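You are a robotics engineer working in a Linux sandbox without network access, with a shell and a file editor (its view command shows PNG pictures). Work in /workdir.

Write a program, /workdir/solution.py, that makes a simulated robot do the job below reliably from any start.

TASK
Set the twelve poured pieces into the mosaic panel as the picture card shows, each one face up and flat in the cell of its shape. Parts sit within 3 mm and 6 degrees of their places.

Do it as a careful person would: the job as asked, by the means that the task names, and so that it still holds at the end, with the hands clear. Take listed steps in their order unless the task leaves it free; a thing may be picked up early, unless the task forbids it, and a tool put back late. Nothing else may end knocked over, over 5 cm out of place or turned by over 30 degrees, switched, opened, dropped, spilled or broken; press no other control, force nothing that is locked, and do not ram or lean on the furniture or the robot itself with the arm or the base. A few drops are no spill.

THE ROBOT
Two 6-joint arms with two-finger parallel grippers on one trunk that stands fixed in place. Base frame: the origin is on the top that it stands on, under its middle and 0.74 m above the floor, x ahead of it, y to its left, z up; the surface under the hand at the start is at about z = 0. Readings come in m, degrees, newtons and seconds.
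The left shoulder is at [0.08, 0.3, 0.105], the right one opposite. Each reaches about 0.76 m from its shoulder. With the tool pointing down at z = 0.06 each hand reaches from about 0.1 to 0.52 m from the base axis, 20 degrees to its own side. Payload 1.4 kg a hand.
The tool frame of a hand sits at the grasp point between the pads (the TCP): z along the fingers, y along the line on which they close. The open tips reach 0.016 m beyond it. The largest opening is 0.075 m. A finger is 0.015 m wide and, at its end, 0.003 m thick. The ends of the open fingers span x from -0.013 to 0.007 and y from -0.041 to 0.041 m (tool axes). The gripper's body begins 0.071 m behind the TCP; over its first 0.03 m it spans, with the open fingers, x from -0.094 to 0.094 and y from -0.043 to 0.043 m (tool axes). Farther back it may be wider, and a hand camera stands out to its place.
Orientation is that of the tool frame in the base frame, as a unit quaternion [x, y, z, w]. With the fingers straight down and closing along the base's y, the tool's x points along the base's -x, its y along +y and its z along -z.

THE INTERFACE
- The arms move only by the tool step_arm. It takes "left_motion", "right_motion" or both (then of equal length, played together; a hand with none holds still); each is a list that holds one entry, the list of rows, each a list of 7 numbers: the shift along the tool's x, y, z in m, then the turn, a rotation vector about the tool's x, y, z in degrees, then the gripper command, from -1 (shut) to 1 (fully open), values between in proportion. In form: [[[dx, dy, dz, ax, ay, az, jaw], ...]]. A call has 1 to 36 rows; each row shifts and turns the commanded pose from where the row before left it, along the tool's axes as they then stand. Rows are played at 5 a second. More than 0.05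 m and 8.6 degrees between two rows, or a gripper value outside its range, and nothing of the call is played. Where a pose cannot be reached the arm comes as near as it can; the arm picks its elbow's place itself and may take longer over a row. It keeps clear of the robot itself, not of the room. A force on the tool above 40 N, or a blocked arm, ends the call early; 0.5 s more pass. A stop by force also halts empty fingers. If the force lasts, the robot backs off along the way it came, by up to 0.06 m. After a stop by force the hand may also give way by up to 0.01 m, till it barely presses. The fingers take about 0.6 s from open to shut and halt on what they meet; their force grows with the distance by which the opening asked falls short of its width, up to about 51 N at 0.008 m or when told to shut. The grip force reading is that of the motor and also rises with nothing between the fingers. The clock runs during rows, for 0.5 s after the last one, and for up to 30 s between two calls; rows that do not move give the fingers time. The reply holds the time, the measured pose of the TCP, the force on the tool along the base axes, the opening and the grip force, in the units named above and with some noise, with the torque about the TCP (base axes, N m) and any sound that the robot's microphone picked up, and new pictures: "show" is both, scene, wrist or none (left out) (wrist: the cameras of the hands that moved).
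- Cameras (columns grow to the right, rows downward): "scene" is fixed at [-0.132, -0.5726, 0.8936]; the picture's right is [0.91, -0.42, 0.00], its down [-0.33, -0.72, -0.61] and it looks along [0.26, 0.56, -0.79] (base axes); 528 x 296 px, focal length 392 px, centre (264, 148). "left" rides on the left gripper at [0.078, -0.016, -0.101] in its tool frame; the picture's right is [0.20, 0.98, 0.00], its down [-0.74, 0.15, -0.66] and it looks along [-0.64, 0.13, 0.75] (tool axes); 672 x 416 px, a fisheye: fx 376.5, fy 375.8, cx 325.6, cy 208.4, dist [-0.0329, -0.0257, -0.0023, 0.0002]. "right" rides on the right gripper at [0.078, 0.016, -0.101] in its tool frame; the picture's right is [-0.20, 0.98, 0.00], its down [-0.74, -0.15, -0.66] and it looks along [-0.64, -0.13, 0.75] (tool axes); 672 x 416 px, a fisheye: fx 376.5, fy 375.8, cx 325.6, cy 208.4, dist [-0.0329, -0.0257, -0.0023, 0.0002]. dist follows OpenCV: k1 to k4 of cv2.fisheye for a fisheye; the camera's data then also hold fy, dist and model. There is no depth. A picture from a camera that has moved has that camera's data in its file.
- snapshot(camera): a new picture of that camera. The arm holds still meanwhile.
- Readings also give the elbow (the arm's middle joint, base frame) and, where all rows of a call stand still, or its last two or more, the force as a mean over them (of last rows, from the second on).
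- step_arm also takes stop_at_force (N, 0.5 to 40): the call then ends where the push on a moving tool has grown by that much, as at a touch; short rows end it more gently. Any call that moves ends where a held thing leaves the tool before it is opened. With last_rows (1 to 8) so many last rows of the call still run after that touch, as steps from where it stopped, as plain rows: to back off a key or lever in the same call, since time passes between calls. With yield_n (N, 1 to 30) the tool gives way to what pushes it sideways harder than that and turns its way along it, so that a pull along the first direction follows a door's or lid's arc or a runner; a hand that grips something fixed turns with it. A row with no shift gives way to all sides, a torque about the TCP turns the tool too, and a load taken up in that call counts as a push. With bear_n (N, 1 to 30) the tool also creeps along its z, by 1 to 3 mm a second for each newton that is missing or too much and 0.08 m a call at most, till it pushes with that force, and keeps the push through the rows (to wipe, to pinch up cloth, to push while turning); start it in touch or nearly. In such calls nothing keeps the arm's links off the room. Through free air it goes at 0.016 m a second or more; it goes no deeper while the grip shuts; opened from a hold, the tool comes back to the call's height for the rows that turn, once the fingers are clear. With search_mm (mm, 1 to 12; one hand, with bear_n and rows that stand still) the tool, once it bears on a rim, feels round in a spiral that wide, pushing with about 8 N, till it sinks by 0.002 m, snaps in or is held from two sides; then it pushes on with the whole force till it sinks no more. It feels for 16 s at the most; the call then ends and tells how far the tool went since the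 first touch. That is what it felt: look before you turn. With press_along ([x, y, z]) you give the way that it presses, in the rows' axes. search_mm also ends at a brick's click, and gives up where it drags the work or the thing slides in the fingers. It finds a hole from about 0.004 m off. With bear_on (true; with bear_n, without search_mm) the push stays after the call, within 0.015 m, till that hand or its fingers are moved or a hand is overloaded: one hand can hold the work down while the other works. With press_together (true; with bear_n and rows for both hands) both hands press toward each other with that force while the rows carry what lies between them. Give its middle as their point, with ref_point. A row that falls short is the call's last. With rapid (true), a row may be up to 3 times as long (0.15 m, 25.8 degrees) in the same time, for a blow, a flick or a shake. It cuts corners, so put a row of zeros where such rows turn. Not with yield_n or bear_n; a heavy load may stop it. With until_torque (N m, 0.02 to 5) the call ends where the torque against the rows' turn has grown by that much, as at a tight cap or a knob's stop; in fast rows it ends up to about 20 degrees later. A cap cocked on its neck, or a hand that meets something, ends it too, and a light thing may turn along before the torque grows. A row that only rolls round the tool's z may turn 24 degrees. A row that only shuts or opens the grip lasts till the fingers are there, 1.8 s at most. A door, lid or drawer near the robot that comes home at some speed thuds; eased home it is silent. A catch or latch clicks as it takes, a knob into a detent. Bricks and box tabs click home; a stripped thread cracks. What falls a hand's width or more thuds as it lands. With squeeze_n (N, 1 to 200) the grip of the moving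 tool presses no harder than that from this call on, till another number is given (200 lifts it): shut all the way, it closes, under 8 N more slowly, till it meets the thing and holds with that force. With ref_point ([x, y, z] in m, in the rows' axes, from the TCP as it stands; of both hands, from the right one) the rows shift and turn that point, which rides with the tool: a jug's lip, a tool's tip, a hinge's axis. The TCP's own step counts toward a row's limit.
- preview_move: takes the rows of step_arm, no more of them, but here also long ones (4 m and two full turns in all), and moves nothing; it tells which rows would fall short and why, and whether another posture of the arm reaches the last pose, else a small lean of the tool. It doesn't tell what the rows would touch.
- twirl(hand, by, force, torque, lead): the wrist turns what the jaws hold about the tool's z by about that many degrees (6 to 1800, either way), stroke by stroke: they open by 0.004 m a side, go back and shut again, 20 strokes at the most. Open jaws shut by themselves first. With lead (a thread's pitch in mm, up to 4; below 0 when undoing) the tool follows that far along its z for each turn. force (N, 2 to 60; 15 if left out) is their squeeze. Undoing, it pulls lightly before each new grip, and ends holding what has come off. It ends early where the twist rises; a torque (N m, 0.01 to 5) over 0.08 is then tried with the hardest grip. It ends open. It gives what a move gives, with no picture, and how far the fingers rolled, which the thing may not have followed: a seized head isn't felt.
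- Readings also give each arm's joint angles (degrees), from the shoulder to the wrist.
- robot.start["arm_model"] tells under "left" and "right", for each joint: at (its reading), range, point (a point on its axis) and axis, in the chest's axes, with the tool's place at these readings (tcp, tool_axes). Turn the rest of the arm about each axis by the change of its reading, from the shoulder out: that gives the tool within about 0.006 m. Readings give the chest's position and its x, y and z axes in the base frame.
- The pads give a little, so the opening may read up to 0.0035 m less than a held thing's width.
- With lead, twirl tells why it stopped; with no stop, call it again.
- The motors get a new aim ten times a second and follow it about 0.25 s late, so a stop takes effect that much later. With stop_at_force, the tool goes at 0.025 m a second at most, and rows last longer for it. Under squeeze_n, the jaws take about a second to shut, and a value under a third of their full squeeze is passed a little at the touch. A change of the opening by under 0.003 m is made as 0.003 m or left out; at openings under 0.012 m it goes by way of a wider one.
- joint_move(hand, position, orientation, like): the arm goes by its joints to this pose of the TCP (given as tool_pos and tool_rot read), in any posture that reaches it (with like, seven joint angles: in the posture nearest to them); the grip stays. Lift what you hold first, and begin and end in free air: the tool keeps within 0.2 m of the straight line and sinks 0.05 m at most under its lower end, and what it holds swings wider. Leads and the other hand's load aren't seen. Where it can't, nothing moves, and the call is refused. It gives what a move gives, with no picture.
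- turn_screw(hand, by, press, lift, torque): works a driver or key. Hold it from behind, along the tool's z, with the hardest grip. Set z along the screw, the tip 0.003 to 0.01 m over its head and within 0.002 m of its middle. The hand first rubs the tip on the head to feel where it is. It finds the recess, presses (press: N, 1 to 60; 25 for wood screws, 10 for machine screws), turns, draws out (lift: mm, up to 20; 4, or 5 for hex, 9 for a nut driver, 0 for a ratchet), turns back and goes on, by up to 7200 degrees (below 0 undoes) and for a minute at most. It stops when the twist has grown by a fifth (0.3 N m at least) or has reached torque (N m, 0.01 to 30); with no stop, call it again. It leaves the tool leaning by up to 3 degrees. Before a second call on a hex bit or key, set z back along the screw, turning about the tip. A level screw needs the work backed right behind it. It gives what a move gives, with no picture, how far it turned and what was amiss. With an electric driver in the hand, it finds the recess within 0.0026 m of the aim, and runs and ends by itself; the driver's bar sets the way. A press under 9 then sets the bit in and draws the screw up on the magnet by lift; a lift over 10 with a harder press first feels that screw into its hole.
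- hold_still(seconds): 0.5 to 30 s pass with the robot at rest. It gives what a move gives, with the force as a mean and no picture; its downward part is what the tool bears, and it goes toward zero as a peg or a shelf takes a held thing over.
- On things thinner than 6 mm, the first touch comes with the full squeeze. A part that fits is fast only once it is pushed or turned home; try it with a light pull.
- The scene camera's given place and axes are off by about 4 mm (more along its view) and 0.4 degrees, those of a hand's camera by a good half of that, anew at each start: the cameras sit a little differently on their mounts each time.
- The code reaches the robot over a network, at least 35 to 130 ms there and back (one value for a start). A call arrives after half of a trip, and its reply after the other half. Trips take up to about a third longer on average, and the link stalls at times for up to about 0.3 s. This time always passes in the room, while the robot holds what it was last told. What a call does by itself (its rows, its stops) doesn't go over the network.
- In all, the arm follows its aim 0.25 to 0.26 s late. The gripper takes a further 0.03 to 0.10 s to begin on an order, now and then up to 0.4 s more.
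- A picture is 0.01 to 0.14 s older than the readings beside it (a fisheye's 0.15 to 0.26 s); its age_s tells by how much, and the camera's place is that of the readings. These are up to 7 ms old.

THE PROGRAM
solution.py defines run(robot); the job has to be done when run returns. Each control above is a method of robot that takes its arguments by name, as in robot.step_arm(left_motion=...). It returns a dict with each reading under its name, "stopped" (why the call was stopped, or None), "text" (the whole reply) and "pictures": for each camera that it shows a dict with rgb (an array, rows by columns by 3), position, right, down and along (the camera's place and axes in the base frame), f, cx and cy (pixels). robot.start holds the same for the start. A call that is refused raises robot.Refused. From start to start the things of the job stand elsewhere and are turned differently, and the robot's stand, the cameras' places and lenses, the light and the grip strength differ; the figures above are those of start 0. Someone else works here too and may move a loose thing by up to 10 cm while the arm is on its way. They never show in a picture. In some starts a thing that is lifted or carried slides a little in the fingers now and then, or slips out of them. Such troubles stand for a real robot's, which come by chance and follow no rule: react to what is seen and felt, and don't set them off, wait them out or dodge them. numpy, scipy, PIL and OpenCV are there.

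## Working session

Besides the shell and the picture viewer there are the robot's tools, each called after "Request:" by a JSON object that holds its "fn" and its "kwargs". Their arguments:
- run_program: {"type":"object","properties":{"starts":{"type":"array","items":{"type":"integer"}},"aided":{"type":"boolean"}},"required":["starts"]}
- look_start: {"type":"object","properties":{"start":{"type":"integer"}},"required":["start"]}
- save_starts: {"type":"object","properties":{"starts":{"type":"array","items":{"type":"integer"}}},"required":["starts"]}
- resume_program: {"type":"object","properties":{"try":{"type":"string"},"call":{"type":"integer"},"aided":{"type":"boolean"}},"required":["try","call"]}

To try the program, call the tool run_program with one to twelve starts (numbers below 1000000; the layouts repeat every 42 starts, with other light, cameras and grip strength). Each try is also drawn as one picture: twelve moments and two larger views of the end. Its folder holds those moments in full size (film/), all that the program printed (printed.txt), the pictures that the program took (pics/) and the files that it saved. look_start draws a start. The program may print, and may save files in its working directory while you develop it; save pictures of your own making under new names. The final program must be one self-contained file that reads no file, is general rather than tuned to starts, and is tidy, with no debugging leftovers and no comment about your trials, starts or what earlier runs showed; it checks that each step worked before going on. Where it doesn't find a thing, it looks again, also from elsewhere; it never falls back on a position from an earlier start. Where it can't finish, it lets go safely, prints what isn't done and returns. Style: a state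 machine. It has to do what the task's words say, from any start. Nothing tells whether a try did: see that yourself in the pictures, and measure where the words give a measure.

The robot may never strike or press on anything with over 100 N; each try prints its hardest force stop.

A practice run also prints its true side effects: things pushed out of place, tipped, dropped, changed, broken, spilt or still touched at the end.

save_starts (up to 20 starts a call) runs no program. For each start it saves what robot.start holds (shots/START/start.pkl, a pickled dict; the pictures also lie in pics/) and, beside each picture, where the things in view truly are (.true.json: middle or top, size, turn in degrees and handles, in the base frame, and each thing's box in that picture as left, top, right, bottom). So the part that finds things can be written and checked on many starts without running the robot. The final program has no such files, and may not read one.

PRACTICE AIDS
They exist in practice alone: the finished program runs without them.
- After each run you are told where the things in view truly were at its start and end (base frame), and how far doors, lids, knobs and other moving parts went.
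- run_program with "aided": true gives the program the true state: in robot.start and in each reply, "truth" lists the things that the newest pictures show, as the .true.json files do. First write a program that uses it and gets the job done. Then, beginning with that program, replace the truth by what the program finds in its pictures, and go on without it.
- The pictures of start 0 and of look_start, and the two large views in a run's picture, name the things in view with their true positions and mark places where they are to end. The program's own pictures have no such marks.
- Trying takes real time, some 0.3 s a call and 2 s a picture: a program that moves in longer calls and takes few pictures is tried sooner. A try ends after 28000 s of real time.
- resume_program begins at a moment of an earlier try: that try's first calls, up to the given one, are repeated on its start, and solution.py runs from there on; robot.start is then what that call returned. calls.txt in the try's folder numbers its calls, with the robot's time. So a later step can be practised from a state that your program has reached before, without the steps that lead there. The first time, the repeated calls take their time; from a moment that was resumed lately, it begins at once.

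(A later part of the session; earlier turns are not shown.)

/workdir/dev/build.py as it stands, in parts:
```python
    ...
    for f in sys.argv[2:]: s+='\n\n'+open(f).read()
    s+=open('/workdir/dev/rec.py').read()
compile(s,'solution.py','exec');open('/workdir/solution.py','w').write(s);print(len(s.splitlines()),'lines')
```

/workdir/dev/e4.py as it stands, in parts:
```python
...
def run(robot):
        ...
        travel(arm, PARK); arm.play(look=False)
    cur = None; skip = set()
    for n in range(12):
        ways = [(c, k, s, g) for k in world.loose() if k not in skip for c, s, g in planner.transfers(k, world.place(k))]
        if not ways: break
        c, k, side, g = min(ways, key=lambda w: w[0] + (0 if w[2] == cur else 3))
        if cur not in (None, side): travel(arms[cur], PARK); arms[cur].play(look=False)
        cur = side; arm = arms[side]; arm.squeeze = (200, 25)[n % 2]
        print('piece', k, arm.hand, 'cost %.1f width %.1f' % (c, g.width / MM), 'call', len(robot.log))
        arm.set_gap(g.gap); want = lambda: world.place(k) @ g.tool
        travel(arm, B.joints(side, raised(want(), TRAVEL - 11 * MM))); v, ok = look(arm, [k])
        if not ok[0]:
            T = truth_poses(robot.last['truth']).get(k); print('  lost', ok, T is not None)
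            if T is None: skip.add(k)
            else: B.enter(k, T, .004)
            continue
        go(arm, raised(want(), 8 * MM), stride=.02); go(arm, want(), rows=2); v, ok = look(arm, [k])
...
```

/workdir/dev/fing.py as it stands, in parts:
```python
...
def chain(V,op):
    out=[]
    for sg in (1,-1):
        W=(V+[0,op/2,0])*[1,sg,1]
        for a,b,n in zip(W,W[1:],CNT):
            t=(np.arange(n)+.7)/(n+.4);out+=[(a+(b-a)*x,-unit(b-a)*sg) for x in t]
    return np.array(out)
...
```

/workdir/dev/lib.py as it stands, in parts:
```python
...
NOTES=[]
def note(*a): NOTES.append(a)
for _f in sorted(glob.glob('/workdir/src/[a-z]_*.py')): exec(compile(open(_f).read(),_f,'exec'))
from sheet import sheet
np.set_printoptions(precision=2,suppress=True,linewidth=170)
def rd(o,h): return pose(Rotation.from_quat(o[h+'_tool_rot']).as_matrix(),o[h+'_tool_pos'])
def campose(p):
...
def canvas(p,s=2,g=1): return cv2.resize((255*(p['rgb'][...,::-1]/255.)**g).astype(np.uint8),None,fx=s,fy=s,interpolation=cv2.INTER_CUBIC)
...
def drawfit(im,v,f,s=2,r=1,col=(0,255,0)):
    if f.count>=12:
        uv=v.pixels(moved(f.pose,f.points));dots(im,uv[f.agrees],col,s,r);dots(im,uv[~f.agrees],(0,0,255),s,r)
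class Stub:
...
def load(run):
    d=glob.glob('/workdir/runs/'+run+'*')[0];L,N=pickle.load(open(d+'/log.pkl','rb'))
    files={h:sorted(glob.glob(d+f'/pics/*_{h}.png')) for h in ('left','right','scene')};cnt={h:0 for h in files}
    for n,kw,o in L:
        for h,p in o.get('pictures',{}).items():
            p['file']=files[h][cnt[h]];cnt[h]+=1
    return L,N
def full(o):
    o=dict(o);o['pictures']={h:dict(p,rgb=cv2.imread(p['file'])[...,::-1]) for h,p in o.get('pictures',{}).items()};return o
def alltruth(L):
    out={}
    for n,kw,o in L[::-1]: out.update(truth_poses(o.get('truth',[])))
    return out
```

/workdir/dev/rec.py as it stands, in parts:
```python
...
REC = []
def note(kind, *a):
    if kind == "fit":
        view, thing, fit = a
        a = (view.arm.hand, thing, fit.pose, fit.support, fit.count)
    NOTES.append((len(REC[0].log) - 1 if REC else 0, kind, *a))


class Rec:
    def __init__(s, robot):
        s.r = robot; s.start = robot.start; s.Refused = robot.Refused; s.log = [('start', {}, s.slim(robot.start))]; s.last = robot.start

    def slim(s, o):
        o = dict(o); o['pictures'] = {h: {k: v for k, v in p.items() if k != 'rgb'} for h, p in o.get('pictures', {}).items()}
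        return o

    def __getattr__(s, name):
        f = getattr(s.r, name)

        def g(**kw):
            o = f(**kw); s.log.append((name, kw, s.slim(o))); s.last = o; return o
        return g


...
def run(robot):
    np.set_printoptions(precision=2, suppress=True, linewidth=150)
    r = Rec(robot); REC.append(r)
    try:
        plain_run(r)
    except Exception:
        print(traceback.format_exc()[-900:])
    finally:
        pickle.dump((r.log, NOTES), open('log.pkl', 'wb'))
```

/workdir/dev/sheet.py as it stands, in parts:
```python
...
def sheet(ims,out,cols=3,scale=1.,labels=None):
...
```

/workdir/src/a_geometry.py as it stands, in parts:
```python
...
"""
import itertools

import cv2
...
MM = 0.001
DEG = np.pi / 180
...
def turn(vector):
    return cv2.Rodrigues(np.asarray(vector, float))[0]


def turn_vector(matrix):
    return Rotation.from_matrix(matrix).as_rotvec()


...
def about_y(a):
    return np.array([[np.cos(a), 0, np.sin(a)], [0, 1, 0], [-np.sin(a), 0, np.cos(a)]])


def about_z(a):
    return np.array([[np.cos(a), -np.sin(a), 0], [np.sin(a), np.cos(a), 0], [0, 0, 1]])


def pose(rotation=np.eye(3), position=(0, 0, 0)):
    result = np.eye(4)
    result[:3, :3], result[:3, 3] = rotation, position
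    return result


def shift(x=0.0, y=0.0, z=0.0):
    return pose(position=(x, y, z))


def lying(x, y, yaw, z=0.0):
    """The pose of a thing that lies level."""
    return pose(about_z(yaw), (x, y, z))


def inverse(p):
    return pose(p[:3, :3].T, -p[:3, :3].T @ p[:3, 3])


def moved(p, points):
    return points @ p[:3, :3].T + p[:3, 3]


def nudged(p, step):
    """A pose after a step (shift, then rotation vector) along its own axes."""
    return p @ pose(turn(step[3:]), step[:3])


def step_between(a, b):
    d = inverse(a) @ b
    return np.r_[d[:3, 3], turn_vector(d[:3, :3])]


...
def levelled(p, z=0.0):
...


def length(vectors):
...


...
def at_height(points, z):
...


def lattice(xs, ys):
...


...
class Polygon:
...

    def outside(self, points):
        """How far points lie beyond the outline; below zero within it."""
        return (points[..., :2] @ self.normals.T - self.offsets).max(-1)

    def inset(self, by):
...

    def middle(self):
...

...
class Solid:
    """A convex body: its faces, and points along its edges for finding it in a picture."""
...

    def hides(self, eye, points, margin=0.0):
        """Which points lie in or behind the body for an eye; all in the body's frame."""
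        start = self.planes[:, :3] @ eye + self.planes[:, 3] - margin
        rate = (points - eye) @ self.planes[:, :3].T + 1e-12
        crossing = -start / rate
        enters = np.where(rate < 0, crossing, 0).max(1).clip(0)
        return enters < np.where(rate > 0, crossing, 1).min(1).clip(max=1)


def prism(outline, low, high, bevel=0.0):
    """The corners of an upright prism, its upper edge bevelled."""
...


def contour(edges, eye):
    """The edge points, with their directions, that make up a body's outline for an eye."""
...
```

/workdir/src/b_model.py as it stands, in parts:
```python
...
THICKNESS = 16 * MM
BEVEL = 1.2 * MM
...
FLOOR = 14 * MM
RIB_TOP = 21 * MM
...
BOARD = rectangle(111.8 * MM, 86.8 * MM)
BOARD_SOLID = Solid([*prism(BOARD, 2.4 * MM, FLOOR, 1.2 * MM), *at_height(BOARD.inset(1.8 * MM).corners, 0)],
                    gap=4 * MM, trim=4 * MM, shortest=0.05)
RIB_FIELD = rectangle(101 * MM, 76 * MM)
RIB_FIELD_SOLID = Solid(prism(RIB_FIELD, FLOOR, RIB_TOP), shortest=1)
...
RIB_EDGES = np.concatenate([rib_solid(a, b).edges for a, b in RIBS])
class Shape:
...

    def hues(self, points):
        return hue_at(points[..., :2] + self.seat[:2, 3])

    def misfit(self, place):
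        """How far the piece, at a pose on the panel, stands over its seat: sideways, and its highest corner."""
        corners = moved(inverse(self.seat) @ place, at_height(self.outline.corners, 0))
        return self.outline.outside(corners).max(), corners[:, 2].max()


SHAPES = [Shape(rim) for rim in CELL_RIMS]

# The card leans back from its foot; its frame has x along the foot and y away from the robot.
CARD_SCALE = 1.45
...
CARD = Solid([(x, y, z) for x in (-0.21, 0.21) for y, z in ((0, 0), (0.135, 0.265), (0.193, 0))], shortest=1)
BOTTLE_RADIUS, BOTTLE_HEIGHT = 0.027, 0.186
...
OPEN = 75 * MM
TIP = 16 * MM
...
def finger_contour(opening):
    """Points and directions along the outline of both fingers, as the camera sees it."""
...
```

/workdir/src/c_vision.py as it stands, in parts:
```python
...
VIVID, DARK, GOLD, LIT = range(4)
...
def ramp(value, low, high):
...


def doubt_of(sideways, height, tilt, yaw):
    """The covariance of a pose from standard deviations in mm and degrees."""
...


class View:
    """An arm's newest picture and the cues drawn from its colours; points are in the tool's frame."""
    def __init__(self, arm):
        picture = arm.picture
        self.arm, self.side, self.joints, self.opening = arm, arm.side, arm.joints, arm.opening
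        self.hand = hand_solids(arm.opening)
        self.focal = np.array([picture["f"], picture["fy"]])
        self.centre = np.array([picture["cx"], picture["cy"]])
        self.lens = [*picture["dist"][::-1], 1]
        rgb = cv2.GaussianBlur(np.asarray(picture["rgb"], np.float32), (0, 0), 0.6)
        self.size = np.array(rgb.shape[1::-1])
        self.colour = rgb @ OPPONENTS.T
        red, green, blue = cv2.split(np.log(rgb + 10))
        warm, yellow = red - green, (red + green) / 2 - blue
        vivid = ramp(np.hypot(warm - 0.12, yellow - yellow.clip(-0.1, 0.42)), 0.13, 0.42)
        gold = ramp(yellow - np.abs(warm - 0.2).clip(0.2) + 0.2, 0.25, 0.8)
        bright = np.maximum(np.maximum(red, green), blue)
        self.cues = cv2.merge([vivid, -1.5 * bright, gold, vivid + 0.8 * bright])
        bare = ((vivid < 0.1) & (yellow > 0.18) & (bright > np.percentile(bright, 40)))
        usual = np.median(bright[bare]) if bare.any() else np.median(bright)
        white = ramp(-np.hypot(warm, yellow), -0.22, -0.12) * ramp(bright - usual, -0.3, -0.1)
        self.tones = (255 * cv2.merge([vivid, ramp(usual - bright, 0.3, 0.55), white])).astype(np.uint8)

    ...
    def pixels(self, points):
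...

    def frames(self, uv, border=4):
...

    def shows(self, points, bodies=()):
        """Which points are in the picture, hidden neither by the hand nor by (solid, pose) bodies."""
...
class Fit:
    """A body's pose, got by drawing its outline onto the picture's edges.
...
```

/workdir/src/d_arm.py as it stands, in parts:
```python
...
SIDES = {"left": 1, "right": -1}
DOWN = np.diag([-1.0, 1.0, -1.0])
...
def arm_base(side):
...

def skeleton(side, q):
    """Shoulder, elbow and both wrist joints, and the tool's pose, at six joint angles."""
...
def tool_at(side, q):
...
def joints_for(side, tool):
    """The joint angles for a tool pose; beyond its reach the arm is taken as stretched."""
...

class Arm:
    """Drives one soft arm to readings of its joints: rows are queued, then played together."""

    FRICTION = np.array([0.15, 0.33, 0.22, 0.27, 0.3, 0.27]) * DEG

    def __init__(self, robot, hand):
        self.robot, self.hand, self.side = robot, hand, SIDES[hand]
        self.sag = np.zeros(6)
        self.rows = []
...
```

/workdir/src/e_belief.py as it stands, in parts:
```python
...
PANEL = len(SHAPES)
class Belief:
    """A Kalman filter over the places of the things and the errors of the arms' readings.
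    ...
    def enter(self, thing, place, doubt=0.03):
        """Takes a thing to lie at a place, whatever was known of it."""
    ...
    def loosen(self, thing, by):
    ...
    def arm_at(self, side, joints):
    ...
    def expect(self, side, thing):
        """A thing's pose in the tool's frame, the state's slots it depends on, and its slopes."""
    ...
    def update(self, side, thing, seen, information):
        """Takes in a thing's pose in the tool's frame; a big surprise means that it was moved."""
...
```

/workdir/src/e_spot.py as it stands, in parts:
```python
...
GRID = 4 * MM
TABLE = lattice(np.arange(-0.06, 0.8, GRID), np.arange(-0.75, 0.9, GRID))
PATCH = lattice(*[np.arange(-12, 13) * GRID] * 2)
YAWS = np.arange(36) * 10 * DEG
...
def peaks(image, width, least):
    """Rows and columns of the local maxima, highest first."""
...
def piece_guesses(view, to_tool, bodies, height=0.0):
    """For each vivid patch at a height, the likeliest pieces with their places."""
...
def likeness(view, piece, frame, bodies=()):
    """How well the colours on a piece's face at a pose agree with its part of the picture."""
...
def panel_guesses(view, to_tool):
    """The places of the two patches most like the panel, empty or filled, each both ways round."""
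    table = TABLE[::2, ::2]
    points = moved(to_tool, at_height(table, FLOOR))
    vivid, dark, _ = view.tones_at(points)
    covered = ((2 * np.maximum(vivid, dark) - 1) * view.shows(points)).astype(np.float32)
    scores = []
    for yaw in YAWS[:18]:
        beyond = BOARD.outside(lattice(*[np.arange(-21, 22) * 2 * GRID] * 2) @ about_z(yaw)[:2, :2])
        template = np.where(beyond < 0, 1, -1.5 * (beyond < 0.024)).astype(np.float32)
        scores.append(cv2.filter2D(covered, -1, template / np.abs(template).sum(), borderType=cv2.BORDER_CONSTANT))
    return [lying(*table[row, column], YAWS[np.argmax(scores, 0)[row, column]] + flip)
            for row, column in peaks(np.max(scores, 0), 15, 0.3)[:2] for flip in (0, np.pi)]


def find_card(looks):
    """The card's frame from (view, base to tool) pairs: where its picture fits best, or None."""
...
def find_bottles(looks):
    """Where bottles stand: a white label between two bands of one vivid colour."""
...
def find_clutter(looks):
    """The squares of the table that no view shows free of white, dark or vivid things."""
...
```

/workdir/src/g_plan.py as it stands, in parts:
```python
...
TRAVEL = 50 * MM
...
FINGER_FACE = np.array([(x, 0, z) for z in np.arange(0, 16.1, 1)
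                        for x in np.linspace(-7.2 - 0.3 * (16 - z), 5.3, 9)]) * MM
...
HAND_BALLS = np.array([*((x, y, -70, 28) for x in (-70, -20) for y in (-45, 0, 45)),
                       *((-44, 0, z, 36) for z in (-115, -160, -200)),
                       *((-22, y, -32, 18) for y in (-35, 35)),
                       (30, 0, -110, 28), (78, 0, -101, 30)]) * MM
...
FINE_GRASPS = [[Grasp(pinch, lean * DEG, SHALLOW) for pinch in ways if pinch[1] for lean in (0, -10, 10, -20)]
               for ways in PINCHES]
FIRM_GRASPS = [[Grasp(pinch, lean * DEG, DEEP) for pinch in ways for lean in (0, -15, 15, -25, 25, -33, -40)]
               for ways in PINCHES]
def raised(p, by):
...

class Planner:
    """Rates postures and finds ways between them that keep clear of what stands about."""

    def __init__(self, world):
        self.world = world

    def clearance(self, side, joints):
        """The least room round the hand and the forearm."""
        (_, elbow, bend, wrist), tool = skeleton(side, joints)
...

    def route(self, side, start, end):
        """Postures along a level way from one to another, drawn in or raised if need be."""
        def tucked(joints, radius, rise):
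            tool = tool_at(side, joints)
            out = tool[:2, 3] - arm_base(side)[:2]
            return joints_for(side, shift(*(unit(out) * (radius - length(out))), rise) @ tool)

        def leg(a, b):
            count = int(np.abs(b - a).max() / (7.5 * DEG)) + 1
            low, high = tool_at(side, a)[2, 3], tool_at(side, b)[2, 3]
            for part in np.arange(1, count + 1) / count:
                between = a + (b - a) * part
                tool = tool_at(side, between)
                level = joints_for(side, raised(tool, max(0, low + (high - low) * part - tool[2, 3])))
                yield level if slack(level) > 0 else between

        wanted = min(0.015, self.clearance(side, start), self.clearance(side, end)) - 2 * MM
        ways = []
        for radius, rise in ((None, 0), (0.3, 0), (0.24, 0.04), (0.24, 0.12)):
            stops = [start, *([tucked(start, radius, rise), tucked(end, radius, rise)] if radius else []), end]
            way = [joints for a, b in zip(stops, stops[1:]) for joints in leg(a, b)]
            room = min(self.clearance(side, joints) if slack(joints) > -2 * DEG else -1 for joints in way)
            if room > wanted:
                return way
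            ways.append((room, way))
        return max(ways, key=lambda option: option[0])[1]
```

View /tmp/009_start2.png

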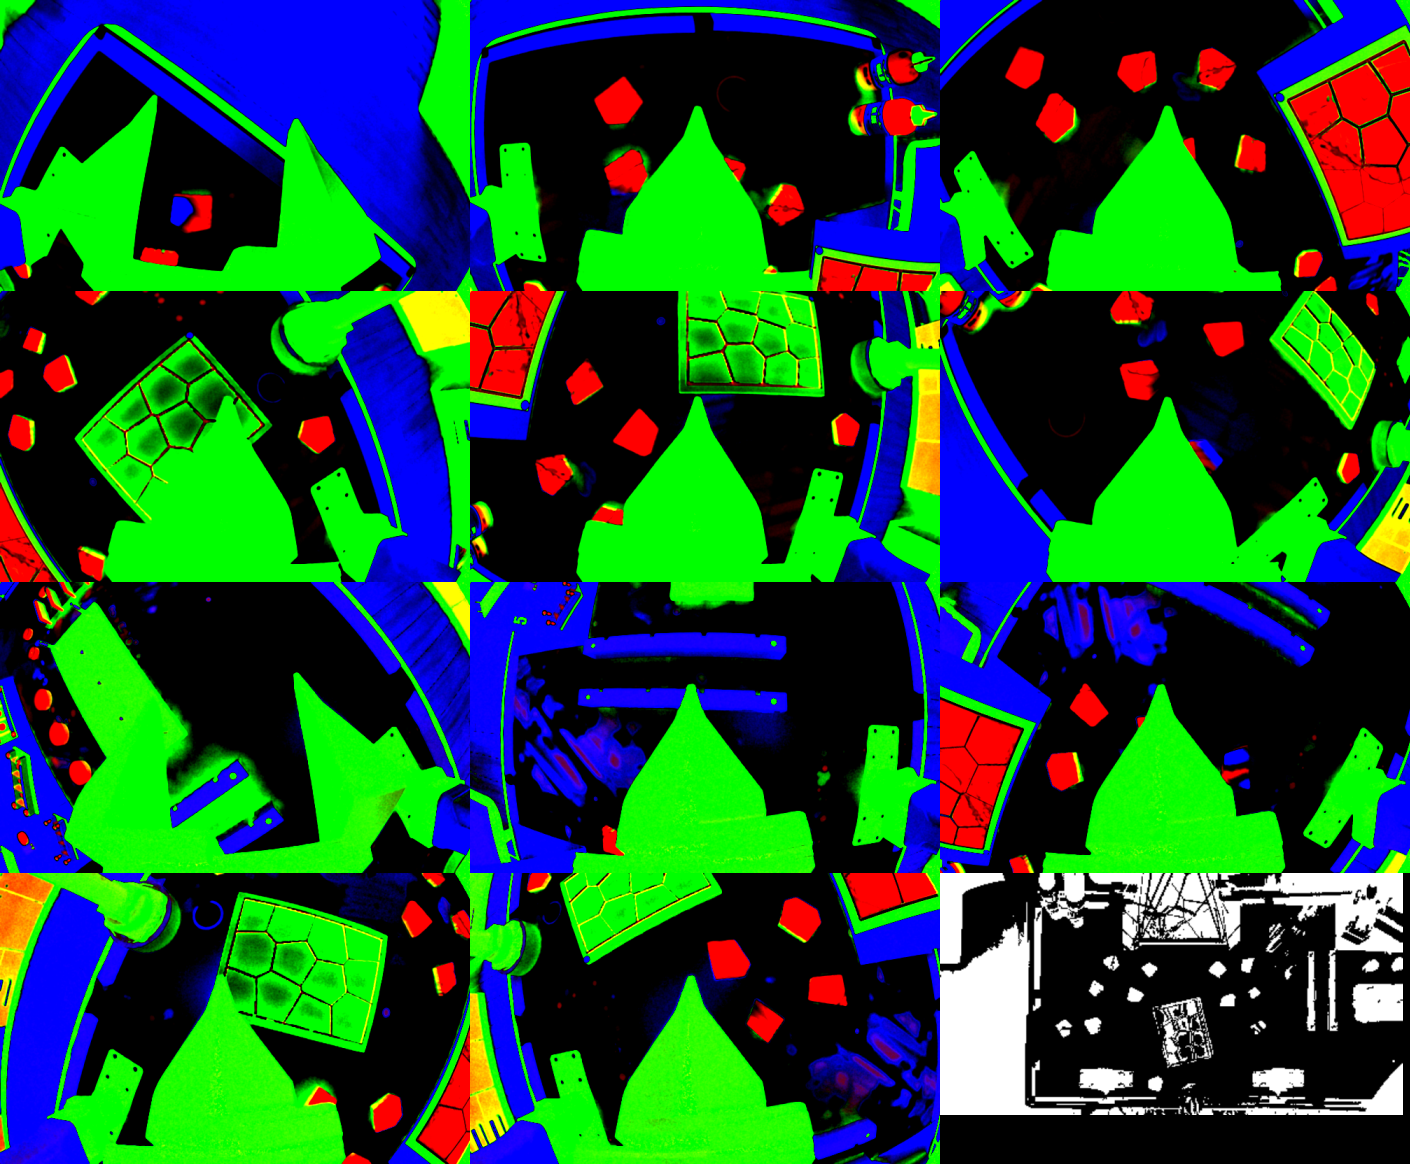

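```bash
cd /workdir; python - <<'E'
p='/workdir/src/c_vision.py';s=open(p).read()
s=s.replace("ramp(bright - usual, -0.3, -0.1)","ramp(bright - usual, -0.3, 0.05)")
open(p,'w').write(s)
p='/workdir/src/e_spot.py';s=open(p).read()
s=s.replace('''"""The places of the two patches most like the panel, empty or filled, each both ways round."""''','''"""(score, place) of the two patches most like the panel, empty or filled."""''')
s=s.replace('''    return [lying(*table[row, column], YAWS[np.argmax(scores, 0)[row, column]] + flip)
            for row, column in peaks(np.max(scores, 0), 15, 0.3)[:2] for flip in (0, np.pi)]
''','''    best, turned = np.max(scores, 0), np.argmax(scores, 0)
    return [(best[row, column], lying(*table[row, column], YAWS[turned[row, column]]))
            for row, column in peaks(best, 15, 0.2)[:2]]
''')
open(p,'w').write(s)
p='/workdir/src/d_arm.py';s=open(p).read()
i=s.index("class Arm:")
s=s[:i]+'''class Interrupted(Exception):
    """A move ended early: on a force, at the edge of the reach, or because the load was lost."""


class Arm:
    """Drives one soft arm to readings of its joints: rows are queued, then played together."""

    FRICTION = np.array([0.15, 0.33, 0.22, 0.27, 0.3, 0.27]) * DEG

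    def __init__(self, robot, hand):
        self.robot, self.hand, self.side = robot, hand, SIDES[hand]
        self.sag = np.zeros(6)
        self.rows = []
        self.gap = OPEN
        self.read(robot.start)
        self.aim = self.tool
        axes = np.array([self.picture[name] for name in ("right", "down", "along")]).T
        self.camera = inverse(self.tool) @ pose(turn(turn_vector(axes)), self.picture["position"])

    def read(self, reply):
        self.tool = pose(Rotation.from_quat(reply[self.hand + "_tool_rot"]).as_matrix(), reply[self.hand + "_tool_pos"])
        self.joints = self.goal = joints_for(self.side, self.tool)
        self.opening = reply[self.hand + "_opening"]
        self.picture = reply.get("pictures", {}).get(self.hand)

    def jump(self, joints):
        """Goes through free air by the joints, after which the commanded pose is known exactly."""
        aim = tool_at(self.side, joints + self.sag)
        self.read(self.robot.joint_move(
            hand=self.hand, position=aim[:3, 3].tolist(), like=np.insert(joints / DEG, 2, 0).tolist(),
            orientation=Rotation.from_matrix(aim[:3, :3]).as_quat().tolist()))
        self.aim = aim

    def row(self, start, end):
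        step = step_between(start, end)
        return [*step[:3].tolist(), *(step[3:] / DEG).tolist(), 2 * min(float(self.gap), OPEN) / OPEN - 1]

    def can_follow(self, postures):
        """Whether the robot would take the arm through these postures, 36 at the most."""
        aims = [self.aim] + [tool_at(self.side, joints) for joints in postures]
        reply = self.robot.preview_move(**{self.hand + "_motion": [list(map(self.row, aims, aims[1:]))]})
        note("preview", reply["text"])  #D
        return "would fall short" not in reply["text"]

    def head_for(self, joints, stride=0.045, rows=1):
        """Queues a straight move, aimed beyond the goal by what friction will hold back."""
        heading = np.clip((joints - self.goal) / (0.1 * DEG), -1, 1)
        step = step_between(self.aim, tool_at(self.side, joints + self.sag + self.FRICTION * heading))
        count = max(rows, int(length(step[:3]) / stride) + 1, int(length(step[3:]) / (8.4 * DEG)) + 1)
        aims = [nudged(self.aim, step * k / count) for k in range(count + 1)]
        self.rows += map(self.row, aims, aims[1:])
        self.aim, self.goal = aims[-1], joints

    def wait(self, rows):
        self.rows += [self.row(self.aim, self.aim)] * rows

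    def play(self, look=True, free=True):
        """Plays the queued rows and lets the arm settle. In free air it learns how it sags."""
        self.wait(2)
        rows, self.rows, goal = self.rows, [], self.goal
        while rows:
            part, rows = rows[:36], rows[36:]
            reply = self.robot.step_arm(**{self.hand + "_motion": [part]}, show="wrist" if look and not rows else "none")
            note("move", self.hand, self.joints, goal, joints_for(self.side, self.aim), self.sag.copy(), free)  #D
            self.read(reply)
            if reply["stopped"] or "out of reach" in reply["text"]:
                self.aim = self.tool
                raise Interrupted(reply["stopped"] or "out of reach")
        if np.abs(goal - self.joints).max() > 6 * DEG:
            self.aim = self.tool
            raise Interrupted("the arm is far from its goal")
        if free:
            self.sag += 0.6 * (goal - self.joints)
'''
open(p,'w').write(s)
E
cat > src/f_world.py <<'E'


# ---------------------------------------------------------------- following the things by sight

def piece_outline(view, piece, bodies=()):
    def outline(frame):
        edges = contour(SHAPES[piece].solid.edges, view.eye(frame))
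        edges = edges[view.shows(moved(frame, edges[:, 0]), bodies)]
        return edges, np.full(len(edges), VIVID)
    return outline


def lid_outline(view, piece, bodies):
    """The outline of a piece's face, which is all that shows of it among its neighbours."""
    def outline(frame):
        edges = contour(SHAPES[piece].lid.edges, view.eye(frame))
        edges = edges[view.shows(moved(frame, edges[:, 0]), bodies)]
        return edges, np.full(len(edges), LIT)
    return outline


def panel_outline(view, on_panel, seated, bodies):
    """The outlines of the ribs, the board and the faces of the seated pieces."""
    def outline(frame):
        eye = view.eye(frame)
        board = contour(BOARD_SOLID.edges, eye)
        parts = [(contour(RIB_EDGES, eye), GOLD), (board[~RIB_FIELD_SOLID.hides(eye, board[:, 0])], DARK)]
        for piece in seated:
            lid = contour(SHAPES[piece].lid.edges, view.eye(frame @ on_panel[piece])) @ on_panel[piece][:3, :3].T
            parts.append((lid + (on_panel[piece][:3, 3], (0, 0, 0)), LIT))
        edges = np.concatenate([part for part, _ in parts])
        cue = np.concatenate([np.full(len(part), kind) for part, kind in parts])
        pieces = [(SHAPES[piece].core if piece in seated else SHAPES[piece].solid, frame @ place)
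                  for piece, place in on_panel.items()]
        shown = view.shows(moved(frame, edges[:, 0]), [*bodies, *pieces])
        return edges[shown], cue[shown]
    return outline


def finger_outline(view):
    edges = finger_contour(view.opening)

    def outline(frame):
        shown = view.frames(view.pixels(moved(frame, edges[:, 0])))
        return edges[shown], np.full(shown.sum(), DARK)
    return outline


def best_fit(view, outline, guess, doubt, enough=0.8):
    """Fits an outline from ever farther starts round a guess, till one fit is good enough."""
    gap = length(view.eye(guess)) / 18
    span = min(3, int(2 * np.sqrt(doubt[0, 0] + doubt[1, 1]) / gap))
    best = None
    for x, y in sorted(itertools.product(range(-span, span + 1), repeat=2), key=lambda start: np.hypot(*start)):
        fit = Fit(view, outline, guess, doubt, (14, 9, 5, 3, 2), guess @ shift(x * gap, y * gap))
        if best is None or fit.merit() > best.merit():
            best = fit
        if best.merit() > enough:
            break
    return best


def calibrate(views):
    """Corrects the place of a camera on its hand by the open fingers in its views."""
    fits = [Fit(view, finger_outline(view), np.eye(4), doubt_of(2.5, 3, 0.25, 0.25), (14, 9, 5, 3, 2)) for view in views]
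    best = max(fits, key=Fit.merit)
    if best.support > 0.75:
        views[0].arm.camera = inverse(best.pose) @ views[0].arm.camera
    note("camera", views[0].arm.hand, views[0].arm.camera, [fit.support for fit in fits], best.pose[:3, 3])  #D
    return best.support > 0.75


class World:
    """What the cameras have made out: the panel, the pieces on and off it, and what is in the way."""

    def __init__(self):
        self.belief = Belief()
        self.on_panel = {}
        self.held, self.in_hand = None, np.eye(4)
        self.card, self.bottles = None, []
        self.free_room = np.ones(TABLE.shape[:2], np.float32)

    def loose(self):
        """The pieces that lie on the table."""
        return sorted(self.belief.known - {PANEL})

    def seated(self):
        return [piece for piece, place in self.on_panel.items() if SHAPES[piece].is_seated(place)]

    def missing(self):
        return set(range(PANEL + 1)) - self.belief.known - set(self.on_panel) - {self.held}

    def forget(self, thing):
        self.belief.known.discard(thing)
        self.on_panel.pop(thing, None)
        if self.held == thing:
            self.held = None

    def place(self, thing):
        if thing in self.on_panel:
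            return self.belief.place(PANEL) @ self.on_panel[thing]
        return self.belief.place(thing)

    def tool(self, posture):
        """The true pose of the tool of an arm, or of a view."""
        return self.belief.tool(posture.side, posture.joints)

    def bodies(self, view, pieces):
        """Those of some pieces that can hide something in a view, and the held one, as it sees them."""
        to_tool = inverse(self.tool(view))
        bodies = [(SHAPES[piece].solid, to_tool @ self.place(piece)) for piece in pieces]
        bodies = [(solid, frame) for solid, frame in bodies if view.frames(view.pixels(frame[:3, 3]), -80)]
        return bodies + ([(SHAPES[self.held].solid, self.in_hand)] if self.held is not None else [])

    def outline(self, view, thing):
        if thing == PANEL:
            return panel_outline(view, self.on_panel, self.seated(), self.bodies(view, self.loose()))
        bodies = self.bodies(view, set(self.loose()) - {thing} | set(self.on_panel))
        if PANEL in self.belief.known:
            bodies.append((BOARD_SOLID, inverse(self.tool(view)) @ self.place(PANEL)))
        return piece_outline(view, thing, bodies)

    def track(self, view, thing):
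        """Looks for a thing where it is expected: True if it is there, None if it is out of sight."""
        outline, guess = self.outline(view, thing), self.belief.expect(view.side, thing)[0]
        if len(outline(guess)[0]) < (100 if thing == PANEL else 50) or view.eye(guess)[2] < 0.35 * length(view.eye(guess)):
            return None
        fit = best_fit(view, outline, guess, 4 * self.belief.doubt(view.side, thing))
        note("fit", view, thing, fit)  #D
        return fit.merit() > 0.62 and self.belief.update(view.side, thing, fit.pose, fit.information)

    def track_held(self, view, doubts):
        """Finds the held piece in the fingers, allowing it to have slid by one doubt after another."""
        fits = []
        for doubt in doubts:
            fits.append(best_fit(view, piece_outline(view, self.held), self.in_hand, doubt))
            if fits[-1].support > 0.75:
                break
        best = max(fits, key=lambda fit: fit.support + 0.12 * (fit is fits[0]))
        note("fit", view, "held", best)  #D
        if best.support > 0.6:
            self.in_hand = best.pose
        return best.support > 0.45

    def confirm(self, view, piece):
        """Whether a piece shows flat in its cell; None if too little of its place is in sight."""
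        panel = self.belief.expect(view.side, PANEL)[0]
        outline = lid_outline(view, piece, self.bodies(view, set(self.on_panel) - {piece}))
        seat = panel @ SHAPES[piece].seat
        if len(outline(seat)[0]) < 0.5 * length(SHAPES[piece].outline.ends - SHAPES[piece].outline.corners).sum() / (2.9 * MM):
            return None
        fit = Fit(view, outline, seat, doubt_of(0.5, 0.15, 0.2, 0.8), (4, 3, 2))
        note("fit", view, ("seat", piece), fit)  #D
        if fit.support > 0.72 and likeness(view, piece, fit.pose) > 0.35:
            self.on_panel[piece] = levelled(inverse(panel) @ fit.pose, FLOOR)
            return True
        return False

    def locate_on_panel(self, view, piece):
        """Finds a piece that lies on the panel near where it was last known, however it is cocked."""
        panel = self.belief.expect(view.side, PANEL)[0]
        outline = lid_outline(view, piece, self.bodies(view, set(self.on_panel) - {piece}))
        last = panel @ levelled(self.on_panel[piece], FLOOR)
        fits = [best_fit(view, outline, last @ shift(z=rise * MM), doubt_of(5, 4, 6, 6), 0.85) for rise in (3, 7, 15)]
        best = max(fits, key=Fit.merit)
        note("fit", view, ("askew", piece), best)  #D
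        found = best.merit() > 0.62 and likeness(view, piece, best.pose) > 0.5
        if found:
            self.on_panel[piece] = inverse(panel) @ best.pose
        return found

    def find_panel(self, views):
        guesses = [(score, view, place) for view in views for score, place in panel_guesses(view, inverse(self.tool(view)))]
        for _, view, place in sorted(guesses, key=lambda guess: -guess[0])[:8]:
            outline = self.outline(view, PANEL)
            fit = max((best_fit(view, outline, inverse(self.tool(view)) @ place @ lying(0, 0, flip), doubt_of(9, 6, 3, 6))
                       for flip in (0, np.pi)), key=Fit.merit)
            note("fit", view, "find panel", fit)  #D
            if fit.support > 0.72 and fit.count > 200:
                self.belief.enter(PANEL, self.tool(view) @ fit.pose, 0.006)
                return True
        return False

    def find_pieces(self, views):
        """Spots the pieces on the table, and takes up those that are new or have been moved."""
        sightings = []
        for view in views:
            to_tool = inverse(self.tool(view))
            bodies = self.bodies(view, self.on_panel)
            bodies += [(CARD, to_tool @ self.card)] if self.card is not None else []
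            for piece, place in itertools.chain(*piece_guesses(view, to_tool, bodies)):
                if piece not in self.on_panel and piece != self.held:
                    fit = Fit(view, piece_outline(view, piece, bodies), to_tool @ place, doubt_of(6, 6, 3, 8), (12, 8, 5, 3, 2))
                    quality = fit.support * likeness(view, piece, fit.pose, bodies) * ramp(fit.count, -150, 100)
                    if quality > 0.68:
                        note("fit", view, ("spot", piece), fit)  #D
                        sightings.append((quality - 0.2 * length(view.eye(fit.pose)), piece, self.tool(view) @ fit.pose))
        taken = {}
        for _, piece, place in sorted(sightings, key=lambda sighting: -sighting[0]):
            if piece not in taken and all(length((place - other)[:2, 3]) > 0.035 for other in taken.values()):
                taken[piece] = place
                change = step_between(self.place(piece), place)
                if piece not in self.belief.known or length(change[:2]) > 0.012 or abs(change[5]) > 10 * DEG:
                    self.belief.enter(piece, place, 0.006)

    def take_in(self, views):
        """Brings everything up to date that some views show."""
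        def track_all(things):
            found = set()
            for view in views:
                self.belief.arm_at(view.side, view.joints)
                found |= {thing for thing in things if self.track(view, thing)}
            return found

        if not track_all(self.belief.known & {PANEL}) and self.find_panel(views):
            track_all([PANEL])
        self.find_pieces(views)
        return track_all(sorted(self.belief.known, reverse=True))

    def find_obstacles(self, views):
        looks = [(view, inverse(self.tool(view))) for view in views]
        self.card, self.bottles = find_card(looks), find_bottles(looks)
        clutter = find_clutter(looks)
        for thing in self.belief.known:
            outline = BOARD if thing == PANEL else SHAPES[thing].outline
            clutter &= outline.outside(moved(inverse(self.place(thing)), at_height(TABLE, 0))) > 0.022
        clutter = cv2.morphologyEx(clutter.astype(np.uint8), cv2.MORPH_OPEN, np.ones((3, 3), np.uint8))
        self.free_room = cv2.distanceTransform(1 - clutter, cv2.DIST_L2, 3) * np.float32(GRID)
        note("obstacles", self.card, self.bottles, clutter)  #D

    def clutter_room(self, points):
        """How far points of the table are from low things that are no part of the job."""
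        cells = np.round((points[..., :2] - TABLE[0, 0]) / GRID).astype(int).clip(0, np.array(TABLE.shape[:2]) - 1)
        return self.free_room[cells[..., 0], cells[..., 1]]
E
python - <<'E'
p='/workdir/src/b_model.py';s=open(p).read()
s=s.replace('''
    def hues(self, points):''','''        self.core = Solid(prism(self.outline.inset(0.5 * MM), 0, THICKNESS - 0.6 * MM, BEVEL), shortest=1)

    def hues(self, points):''')
s=s.replace('''corners[:, 2].max()
''','''corners[:, 2].max()

    def is_seated(self, place):
        sideways, height = self.misfit(place)
        return sideways < 2.2 * MM and height < 3.5 * MM
''')
open(p,'w').write(s)
p='/workdir/src/c_vision.py';s=open(p).read()
s+='''
    def merit(self):
        """The support, marked down where little of the body was in sight."""
        return self.support * min(1, self.count / 40)
'''
open(p,'w').write(s)
p='/workdir/src/g_plan.py';s=open(p).read()
i=s.index("class Planner:")
s=s[:i]+'''Plan = collections.namedtuple("Plan", "cost piece side grasp spot")


def cheapest(plans):
    return sorted((plan for plan in plans if plan.cost < np.inf), key=lambda plan: plan.cost)


class Planner:
    """Rates postures and finds ways between them that keep clear of what stands about.

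    A plan takes a piece to a spot on the table, or, where spot is None, into its cell.
    """

    def __init__(self, world):
        self.world = world
        self.barred = set()

    def table_room(self, points, but=None):
        """How far points are, in plan view, from the panel and the pieces on the table."""
        gaps = [np.ones(points.shape[:-1])]
        for thing in self.world.belief.known - {but}:
            place = self.world.place(thing)
            if thing == PANEL or length(points[..., :2] - place[:2, 3]).min() < 0.12:
                gaps.append((BOARD if thing == PANEL else SHAPES[thing].outline).outside(moved(inverse(place), points)))
        return np.min(gaps, axis=0)

    def clearance(self, side, joints):
        """The least room round the hand and the forearm."""
        (_, elbow, bend, wrist), tool = skeleton(side, joints)
        centres = np.concatenate([moved(tool, HAND_BALLS[:, :3]), [elbow, (elbow + bend) / 2, bend, wrist]])
        radii = np.r_[HAND_BALLS[:, 3], [0.04] * 4]
        floor = np.full(len(centres), 0.004)
        low = centres[:, 2] - radii < 0.035
        if low.any():
            floor[low] += 0.016 * (self.table_room(centres[low]) < radii[low])
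            floor[low] += 0.01 * (self.world.clutter_room(centres[low]) < radii[low])
        posts = [((0, 0), 0.045, 0.1), (arm_base(side)[:2], 0.05, 0.15), (arm_base(-side)[:2], 0.09, 0.45)]
        posts += [(middle, BOTTLE_RADIUS + 12 * MM, BOTTLE_HEIGHT) for middle in self.world.bottles]
        gaps = [np.maximum(length(centres[:, :2] - middle) - radius, centres[:, 2] - top) for middle, radius, top in posts]
        if self.world.card is not None:
            gaps.append(CARD.outside(moved(inverse(self.world.card), centres)) - 4 * MM)
        return (np.min([centres[:, 2] - floor, *gaps], axis=0) - radii).min()

    def rate(self, side, tool, lift):
        """What it costs to work at a pose and to rise from it; infinite where that can't be."""
        joints = [self.world.belief.joints(side, raised(tool, by)) for by in (0, lift)]
        spare = min(map(slack, joints))
        room = self.clearance(side, joints[0]) if spare > 3 * DEG else -1
        if room < 0:
            return np.inf
        return 3 * ramp(-spare, -16 * DEG, -3 * DEG) ** 2 + 4 * ramp(-room, -0.02, 0) ** 2

    def pick_cost(self, side, piece, grasp, place):
        """The cost of having the open fingers round a piece at a place."""
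        tool = place @ grasp.tool
        cost = np.inf if (side, grasp) in self.barred else self.rate(side, tool, TRAVEL)
        if cost < np.inf and place[2, 3] < FLOOR / 2:
            tips = moved(tool, np.array([(x, y * (grasp.gap / 2 + 3 * MM), TIP) for x in (-0.01, 0.006) for y in (-1, 1)]))
            cost += 8 * ramp(-self.table_room(tips, piece).min(), -0.01, 0.002) ** 2
            cost += 2.5 * ramp(-self.world.clutter_room(tips).min(), -0.02, 0)
        return cost

    def set_costs(self, piece):
        """Plans with the cost of setting a piece; it is least with the camera facing the panel's middle."""
        plans = []
        for side, grasp in itertools.product(SIDES.values(), FINE_GRASPS[piece]):
            tool = SHAPES[piece].seat @ grasp.tool
            facing_out = ramp(-tool[:2, 0] @ tool[:2, 3], -0.03, 0.08)
            cost = grasp.cost + self.rate(side, self.world.place(PANEL) @ tool, TRAVEL - FLOOR) + 1.5 * facing_out
            plans.append(Plan(cost, piece, side, grasp, None))
        return cheapest(plans)

    def transfers(self, piece):
        """Plans that take a piece right into its cell."""
        return cheapest(plan._replace(cost=plan.cost + self.pick_cost(plan.side, piece, plan.grasp, self.world.place(piece)))
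                        for plan in self.set_costs(piece))

    def free_spots(self, piece):
        """Free places on the table within easy reach, each with a cost for the want of room."""
        points = at_height(lattice(np.arange(0.14, 0.47, 0.02), np.arange(-0.4, 0.41, 0.02)).reshape(-1, 2), 0)
        room = np.minimum(self.table_room(points, piece), self.world.clutter_room(points))
        spots = []
        for k in np.argsort(-room):
            if room[k] > 0.043 and all(length(points[k, :2] - other) > 0.055 for _, other in spots):
                spots.append((3 * ramp(-room[k], -0.07, -0.043), points[k, :2]))
        return spots

    def relocations(self, piece):
        """Plans that lay a piece down where it can be taken better."""
        place, onward = self.world.place(piece), self.set_costs(piece)[:8]
        picks = cheapest(Plan(0.5 * grasp.cost + self.pick_cost(side, piece, grasp, place), piece, side, grasp, None)
                         for side, grasp in itertools.product(SIDES.values(), FIRM_GRASPS[piece]))
        picks = [plan for side in SIDES.values() for plan in [pick for pick in picks if pick.side == side][:4]]
        plans = []
        for (crowding, point), yaw in itertools.product(self.free_spots(piece) if picks else [], YAWS[::4]):
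            spot = lying(*point, yaw)
            way = length(point - place[:2, 3]) + length(point - self.world.place(PANEL)[:2, 3])
            firsts = cheapest(pick._replace(cost=pick.cost + self.pick_cost(pick.side, piece, pick.grasp, spot)) for pick in picks)
            if firsts:
                then = min([20 + 30 * way] + [plan.cost + self.pick_cost(plan.side, piece, plan.grasp, spot) for plan in onward])
                plans.append(firsts[0]._replace(cost=firsts[0].cost + then + crowding + 2 * way + 2, spot=spot))
        return cheapest(plans)

''' + s[s.index("    def route(self"):]
open(p,'w').write(s)
p='/workdir/src/a_geometry.py';s=open(p).read()
s=s.replace("import itertools\n","import collections\nimport itertools\n")
s=s.replace('''    def hides(self''','''    def outside(self, points):
        return (points @ self.planes[:, :3].T + self.planes[:, 3]).max(-1)

    def hides(self''')
open(p,'w').write(s)
E
cat > src/h_job.py <<'E'


# ---------------------------------------------------------------- the job

HOME = np.array([0, -5, 100, 85, 90, 0]) * DEG
PARKED = np.array([-35, -5, 100, 85, 90, 0]) * DEG
# Postures in which the camera looks straight down from high up, past either side of the hand.
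OUTLOOKS = np.array([(bearing, -5, 100, 85, 130, -90) for bearing in (-30, 10, 40)]
                    + [(bearing, -5, 100, 85, 50, 90) for bearing in (35, -5, -45)]) * DEG
TRIES = 8
SEARCHES = 3


class Job:
    """The state machine: each state does one step, checks it and returns the next state."""

    def __init__(self, robot):
        self.robot = robot
        self.arms = {side: Arm(robot, hand) for hand, side in SIDES.items()}
        self.arm = self.arms[1]
        self.world = World()
        self.belief = self.world.belief
        self.planner = Planner(self.world)
        self.plan = None
        self.piece = None
        self.origin = None
        self.tries = collections.Counter()
        self.searches = 0
        self.mishaps = 0
        self.confirmed = set()

    def run(self):
        state = self.survey
        while state:
            say(state.__name__, self.piece)  #D
            try:
                state = state()
            except (Interrupted, self.robot.Refused) as reason:
                say("  interrupted:", reason)  #D
                self.mishaps += 1
                state = self.recover if self.mishaps < 40 else None
        undone = sorted(set(range(PANEL)) - self.confirmed)
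        print(f"Not done: pieces {undone} are not seen flat in their cells." if undone else "All twelve pieces are set.")

    # ------------------------------------------------------------ moves

    def steer(self, tool, **pace):
        self.arm.head_for(self.belief.joints(self.arm.side, tool), **pace)

    def aimed_tool(self):
        return self.belief.tool(self.arm.side, self.arm.goal)

    def height(self, tool):
        """How high the lowest point of the fingers and their load is at a pose of the tool."""
        points = FINGER_FACE if self.world.held is None else moved(self.world.in_hand, SHAPES[self.world.held].solid.corners)
        return moved(tool, points)[:, 2].min()

    def above(self, tool, height=TRAVEL):
        return raised(tool, height - self.height(tool))

    def rise(self):
        if self.height(self.aimed_tool()) < TRAVEL - 8 * MM:
            self.steer(self.above(self.aimed_tool()), stride=0.015)

    def travel(self, joints):
        self.rise()
        for posture in self.planner.route(self.arm.side, self.arm.goal, joints):
            self.arm.head_for(posture)

    def travel_above(self, tool):
        self.travel(self.belief.joints(self.arm.side, self.above(tool)))

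    def look(self, free=True):
        self.arm.play(free=free)
        self.belief.arm_at(self.arm.side, self.arm.joints)
        return View(self.arm)

    def park(self):
        if np.abs(self.arm.joints - PARKED).max() > 3 * DEG:
            self.travel(PARKED)
            self.arm.play(look=False)

    def use(self, side):
        if side != self.arm.side:
            self.park()
            self.arm = self.arms[side]

    def look_from(self, side, joints, gap=0):
        self.use(side)
        self.rise()
        self.arm.gap = gap
        self.travel(joints)
        return self.look()

    def outlooks(self, places):
        """(side, posture) pairs for looking about, first those that show most round some places."""
        points = np.concatenate([moved(levelled(place), at_height(PATCH[::4, ::4].reshape(-1, 2) * 2, 0)) for place in places])
        postures = [(side, joints + (13 * DEG * self.searches, 0, 0, 0, 0, 0) * np.sign(-joints[0]))
                    for side in self.arms for joints in OUTLOOKS]

        def worth(outlook):
            side, joints = outlook
            view = self.sample_views[side]
            return view.shows(moved(inverse(tool_at(side, joints)), points)).mean() + 0.1 * (side == self.arm.side)
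        return sorted(postures, key=worth, reverse=True)

    def is_holding(self):
        return self.world.held is not None and self.arm.opening > 0.02

    def let_go(self):
        self.arm.gap = self.arm.opening + 6.5 * MM
        self.arm.wait(4)
        self.world.held = None

    def feasible(self, plan):
        """Asks the robot whether it would follow a plan, with some play round both ends."""
        self.use(plan.side)
        start = self.world.place(plan.piece) @ plan.grasp.tool
        goal = self.world.place(PANEL) @ SHAPES[plan.piece].seat if plan.spot is None else plan.spot
        postures = [self.arm.joints]
        for tool in (start, goal @ plan.grasp.tool):
            hover = self.belief.joints(plan.side, self.above(tool))
            way = self.planner.route(plan.side, postures[-1], hover)
            postures += way[::-1][::len(way) // 11 + 1][::-1]
            postures += [self.belief.joints(plan.side, shift(x * MM, y * MM, -2 * MM) @ tool)
                         for x, y in ((4, 4), (-4, 4), (-4, -4), (4, -4))] + [hover]
        self.arm.gap = plan.grasp.gap
        return self.arm.can_follow(postures[1:])

    # ------------------------------------------------------------ states

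    def survey(self):
        """Calibrates both cameras and maps the table."""
        first = {side: View(arm) for side, arm in self.arms.items()}
        for arm in self.arms.values():
            arm.jump(HOME)
        views, self.sample_views = [], {}
        for side in (-1, 1):
            trial = [first.pop(side)]
            for joints in OUTLOOKS:
                if trial and calibrate(trial + [self.look_from(side, joints, OPEN)]):
                    trial = []
                views.append(self.look_from(side, joints))
            self.sample_views[side] = views[-1]
        self.world.take_in(views)
        self.world.find_obstacles(views)
        say("  missing", self.world.missing(), "card", self.world.card is not None, "bottles", len(self.world.bottles))  #D
        return self.search if self.world.missing() else self.choose

    def search(self):
        """Looks from above for what is missing, first round where it was last known."""
        for side, joints in self.outlooks([self.belief.place(thing) for thing in self.world.missing()]):
            self.world.take_in([self.look_from(side, joints)])
            if not self.world.missing():
                return self.choose
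        self.searches += 1
        return self.choose

    def choose(self):
        """Picks the next piece and the way to move it."""
        world = self.world
        if PANEL in world.missing():
            return self.search if self.searches < SEARCHES else self.finish
        for self.piece in set(world.on_panel) - set(world.seated()):
            if self.tries[self.piece] < TRIES:
                return self.examine
        pieces = [piece for piece in world.loose() if self.tries[piece] < TRIES]
        plans = cheapest(plan._replace(cost=plan.cost + 2 * (plan.side != self.arm.side))
                         for piece in pieces for plan in self.planner.transfers(piece))
        for piece in pieces:
            if not plans or plans[0].cost > 7:
                plans = cheapest(plans + self.planner.relocations(piece))
                if plans and plans[0].cost < 14:
                    break
        if not plans:
            return self.search if world.missing() and self.searches < SEARCHES else self.check
        self.plan, self.piece = plans[0], plans[0].piece
        say("  plan", self.plan.piece, self.plan.side, "cost %.1f" % self.plan.cost, None if self.plan.spot is None else self.plan.spot[:2, 3])  #D
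        if self.feasible(self.plan):
            return self.reach
        self.planner.barred.add((self.plan.side, self.plan.grasp))
        return self.choose

    def reach(self):
        """Hovers over the piece and makes sure of its place."""
        self.tries[self.piece] += 1
        expected = self.world.place(self.piece)
        self.travel_above(expected @ self.plan.grasp.tool)
        view = self.look()
        self.belief.loosen(self.piece, 2 * MM)
        if self.piece not in self.world.take_in([view]):
            self.world.forget(self.piece)
            return self.search
        change = step_between(expected, self.world.place(self.piece))
        return self.grip if length(change[:2]) < 0.018 and abs(change[5]) < 10 * DEG else self.choose

    def grip(self):
        """Lowers the fingers round the piece, shuts them and lifts it."""
        world, grasp = self.world, self.plan.grasp
        self.steer(raised(world.place(self.piece) @ grasp.tool, 8 * MM), stride=0.02)
        for _ in range(5):
            self.steer(world.place(self.piece) @ grasp.tool, rows=2)
            self.belief.loosen(self.piece, 0.5 * MM)
            if not world.track(self.look(), self.piece):
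                return self.choose
            error = step_between(world.place(self.piece) @ grasp.tool, world.tool(self.arm))
            sunk = self.height(world.place(self.piece) @ grasp.tool) - self.height(world.tool(self.arm))
            say("  error", error / UNITS, "sunk %.1f" % (sunk / MM))  #D
            if abs(error[0]) < 1.8 * MM and abs(error[1]) < 4 * MM and -0.8 * MM < sunk < 1.2 * MM:
                break
            if sunk < -3 * MM:
                self.steer(raised(world.place(self.piece) @ grasp.tool, 8 * MM), rows=2)
        self.origin = world.place(self.piece)
        seen = inverse(world.tool(self.arm)) @ self.origin
        world.forget(self.piece)
        world.held, world.in_hand = self.piece, shift(y=(inverse(grasp.tool) - seen)[1, 3]) @ seen
        self.arm.gap = 0
        self.arm.wait(3)
        self.rise()
        view = self.look()
        if not self.is_holding():
            return self.recover
        if not world.track_held(view, [doubt_of(2, 1.5, 1.2, 6), doubt_of(5, 4, 12, 12)]):
            return self.put_back
        say("  held", step_between(inverse(grasp.tool), world.in_hand) / UNITS)  #D
        return self.carry if self.plan.spot is None else self.lay_down

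    def over_cell(self, height):
        """The tool's pose that holds the piece level over its cell, its underside at a height."""
        return raised(self.world.place(PANEL) @ SHAPES[self.piece].seat, height - FLOOR) @ inverse(self.world.in_hand)

    def sight_cell(self, free=True):
        """Looks at the held piece and the panel; gives the state to go to if something is amiss."""
        world = self.world
        view = self.look(free)
        if not self.is_holding():
            return self.recover
        world.track_held(view, [doubt_of(0.4, 0.4, 0.8, 0.8), doubt_of(4, 3, 10, 8)])
        self.belief.loosen(PANEL, 0.3 * MM)
        if not world.track(view, PANEL) and not (world.find_panel([view]) and world.track(view, PANEL)):
            world.forget(PANEL)
            return self.put_back
        slid = step_between(inverse(self.plan.grasp.tool), world.in_hand)
        if length(slid[3:5]) > 12 * DEG or slid[2] > 4 * MM or self.planner.rate(self.arm.side, self.over_cell(FLOOR), 0) == np.inf:
            return self.put_back
        return None

    def held_place(self):
        return inverse(self.world.place(PANEL)) @ self.world.tool(self.arm) @ self.world.in_hand

    def carry(self):
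        """Brings the piece over its cell."""
        for _ in range(3):
            self.travel_above(self.over_cell(FLOOR))
            amiss = self.sight_cell()
            if amiss or SHAPES[self.piece].misfit(self.held_place())[0] < 0.015:
                return amiss or self.insert
        return self.put_back

    def insert(self):
        """Lets the piece down between the ribs, looking before and after each try."""
        shape = SHAPES[self.piece]
        self.steer(self.over_cell(35 * MM), stride=0.01)
        for attempt in range(5):
            self.steer(self.over_cell(RIB_TOP + 3 * MM), rows=3)
            amiss = self.sight_cell()
            if amiss:
                return amiss
            say("  near", step_between(shape.seat, self.held_place()) / UNITS)  #D
            if shape.misfit(self.held_place())[0] > 3 * MM and attempt < 4:
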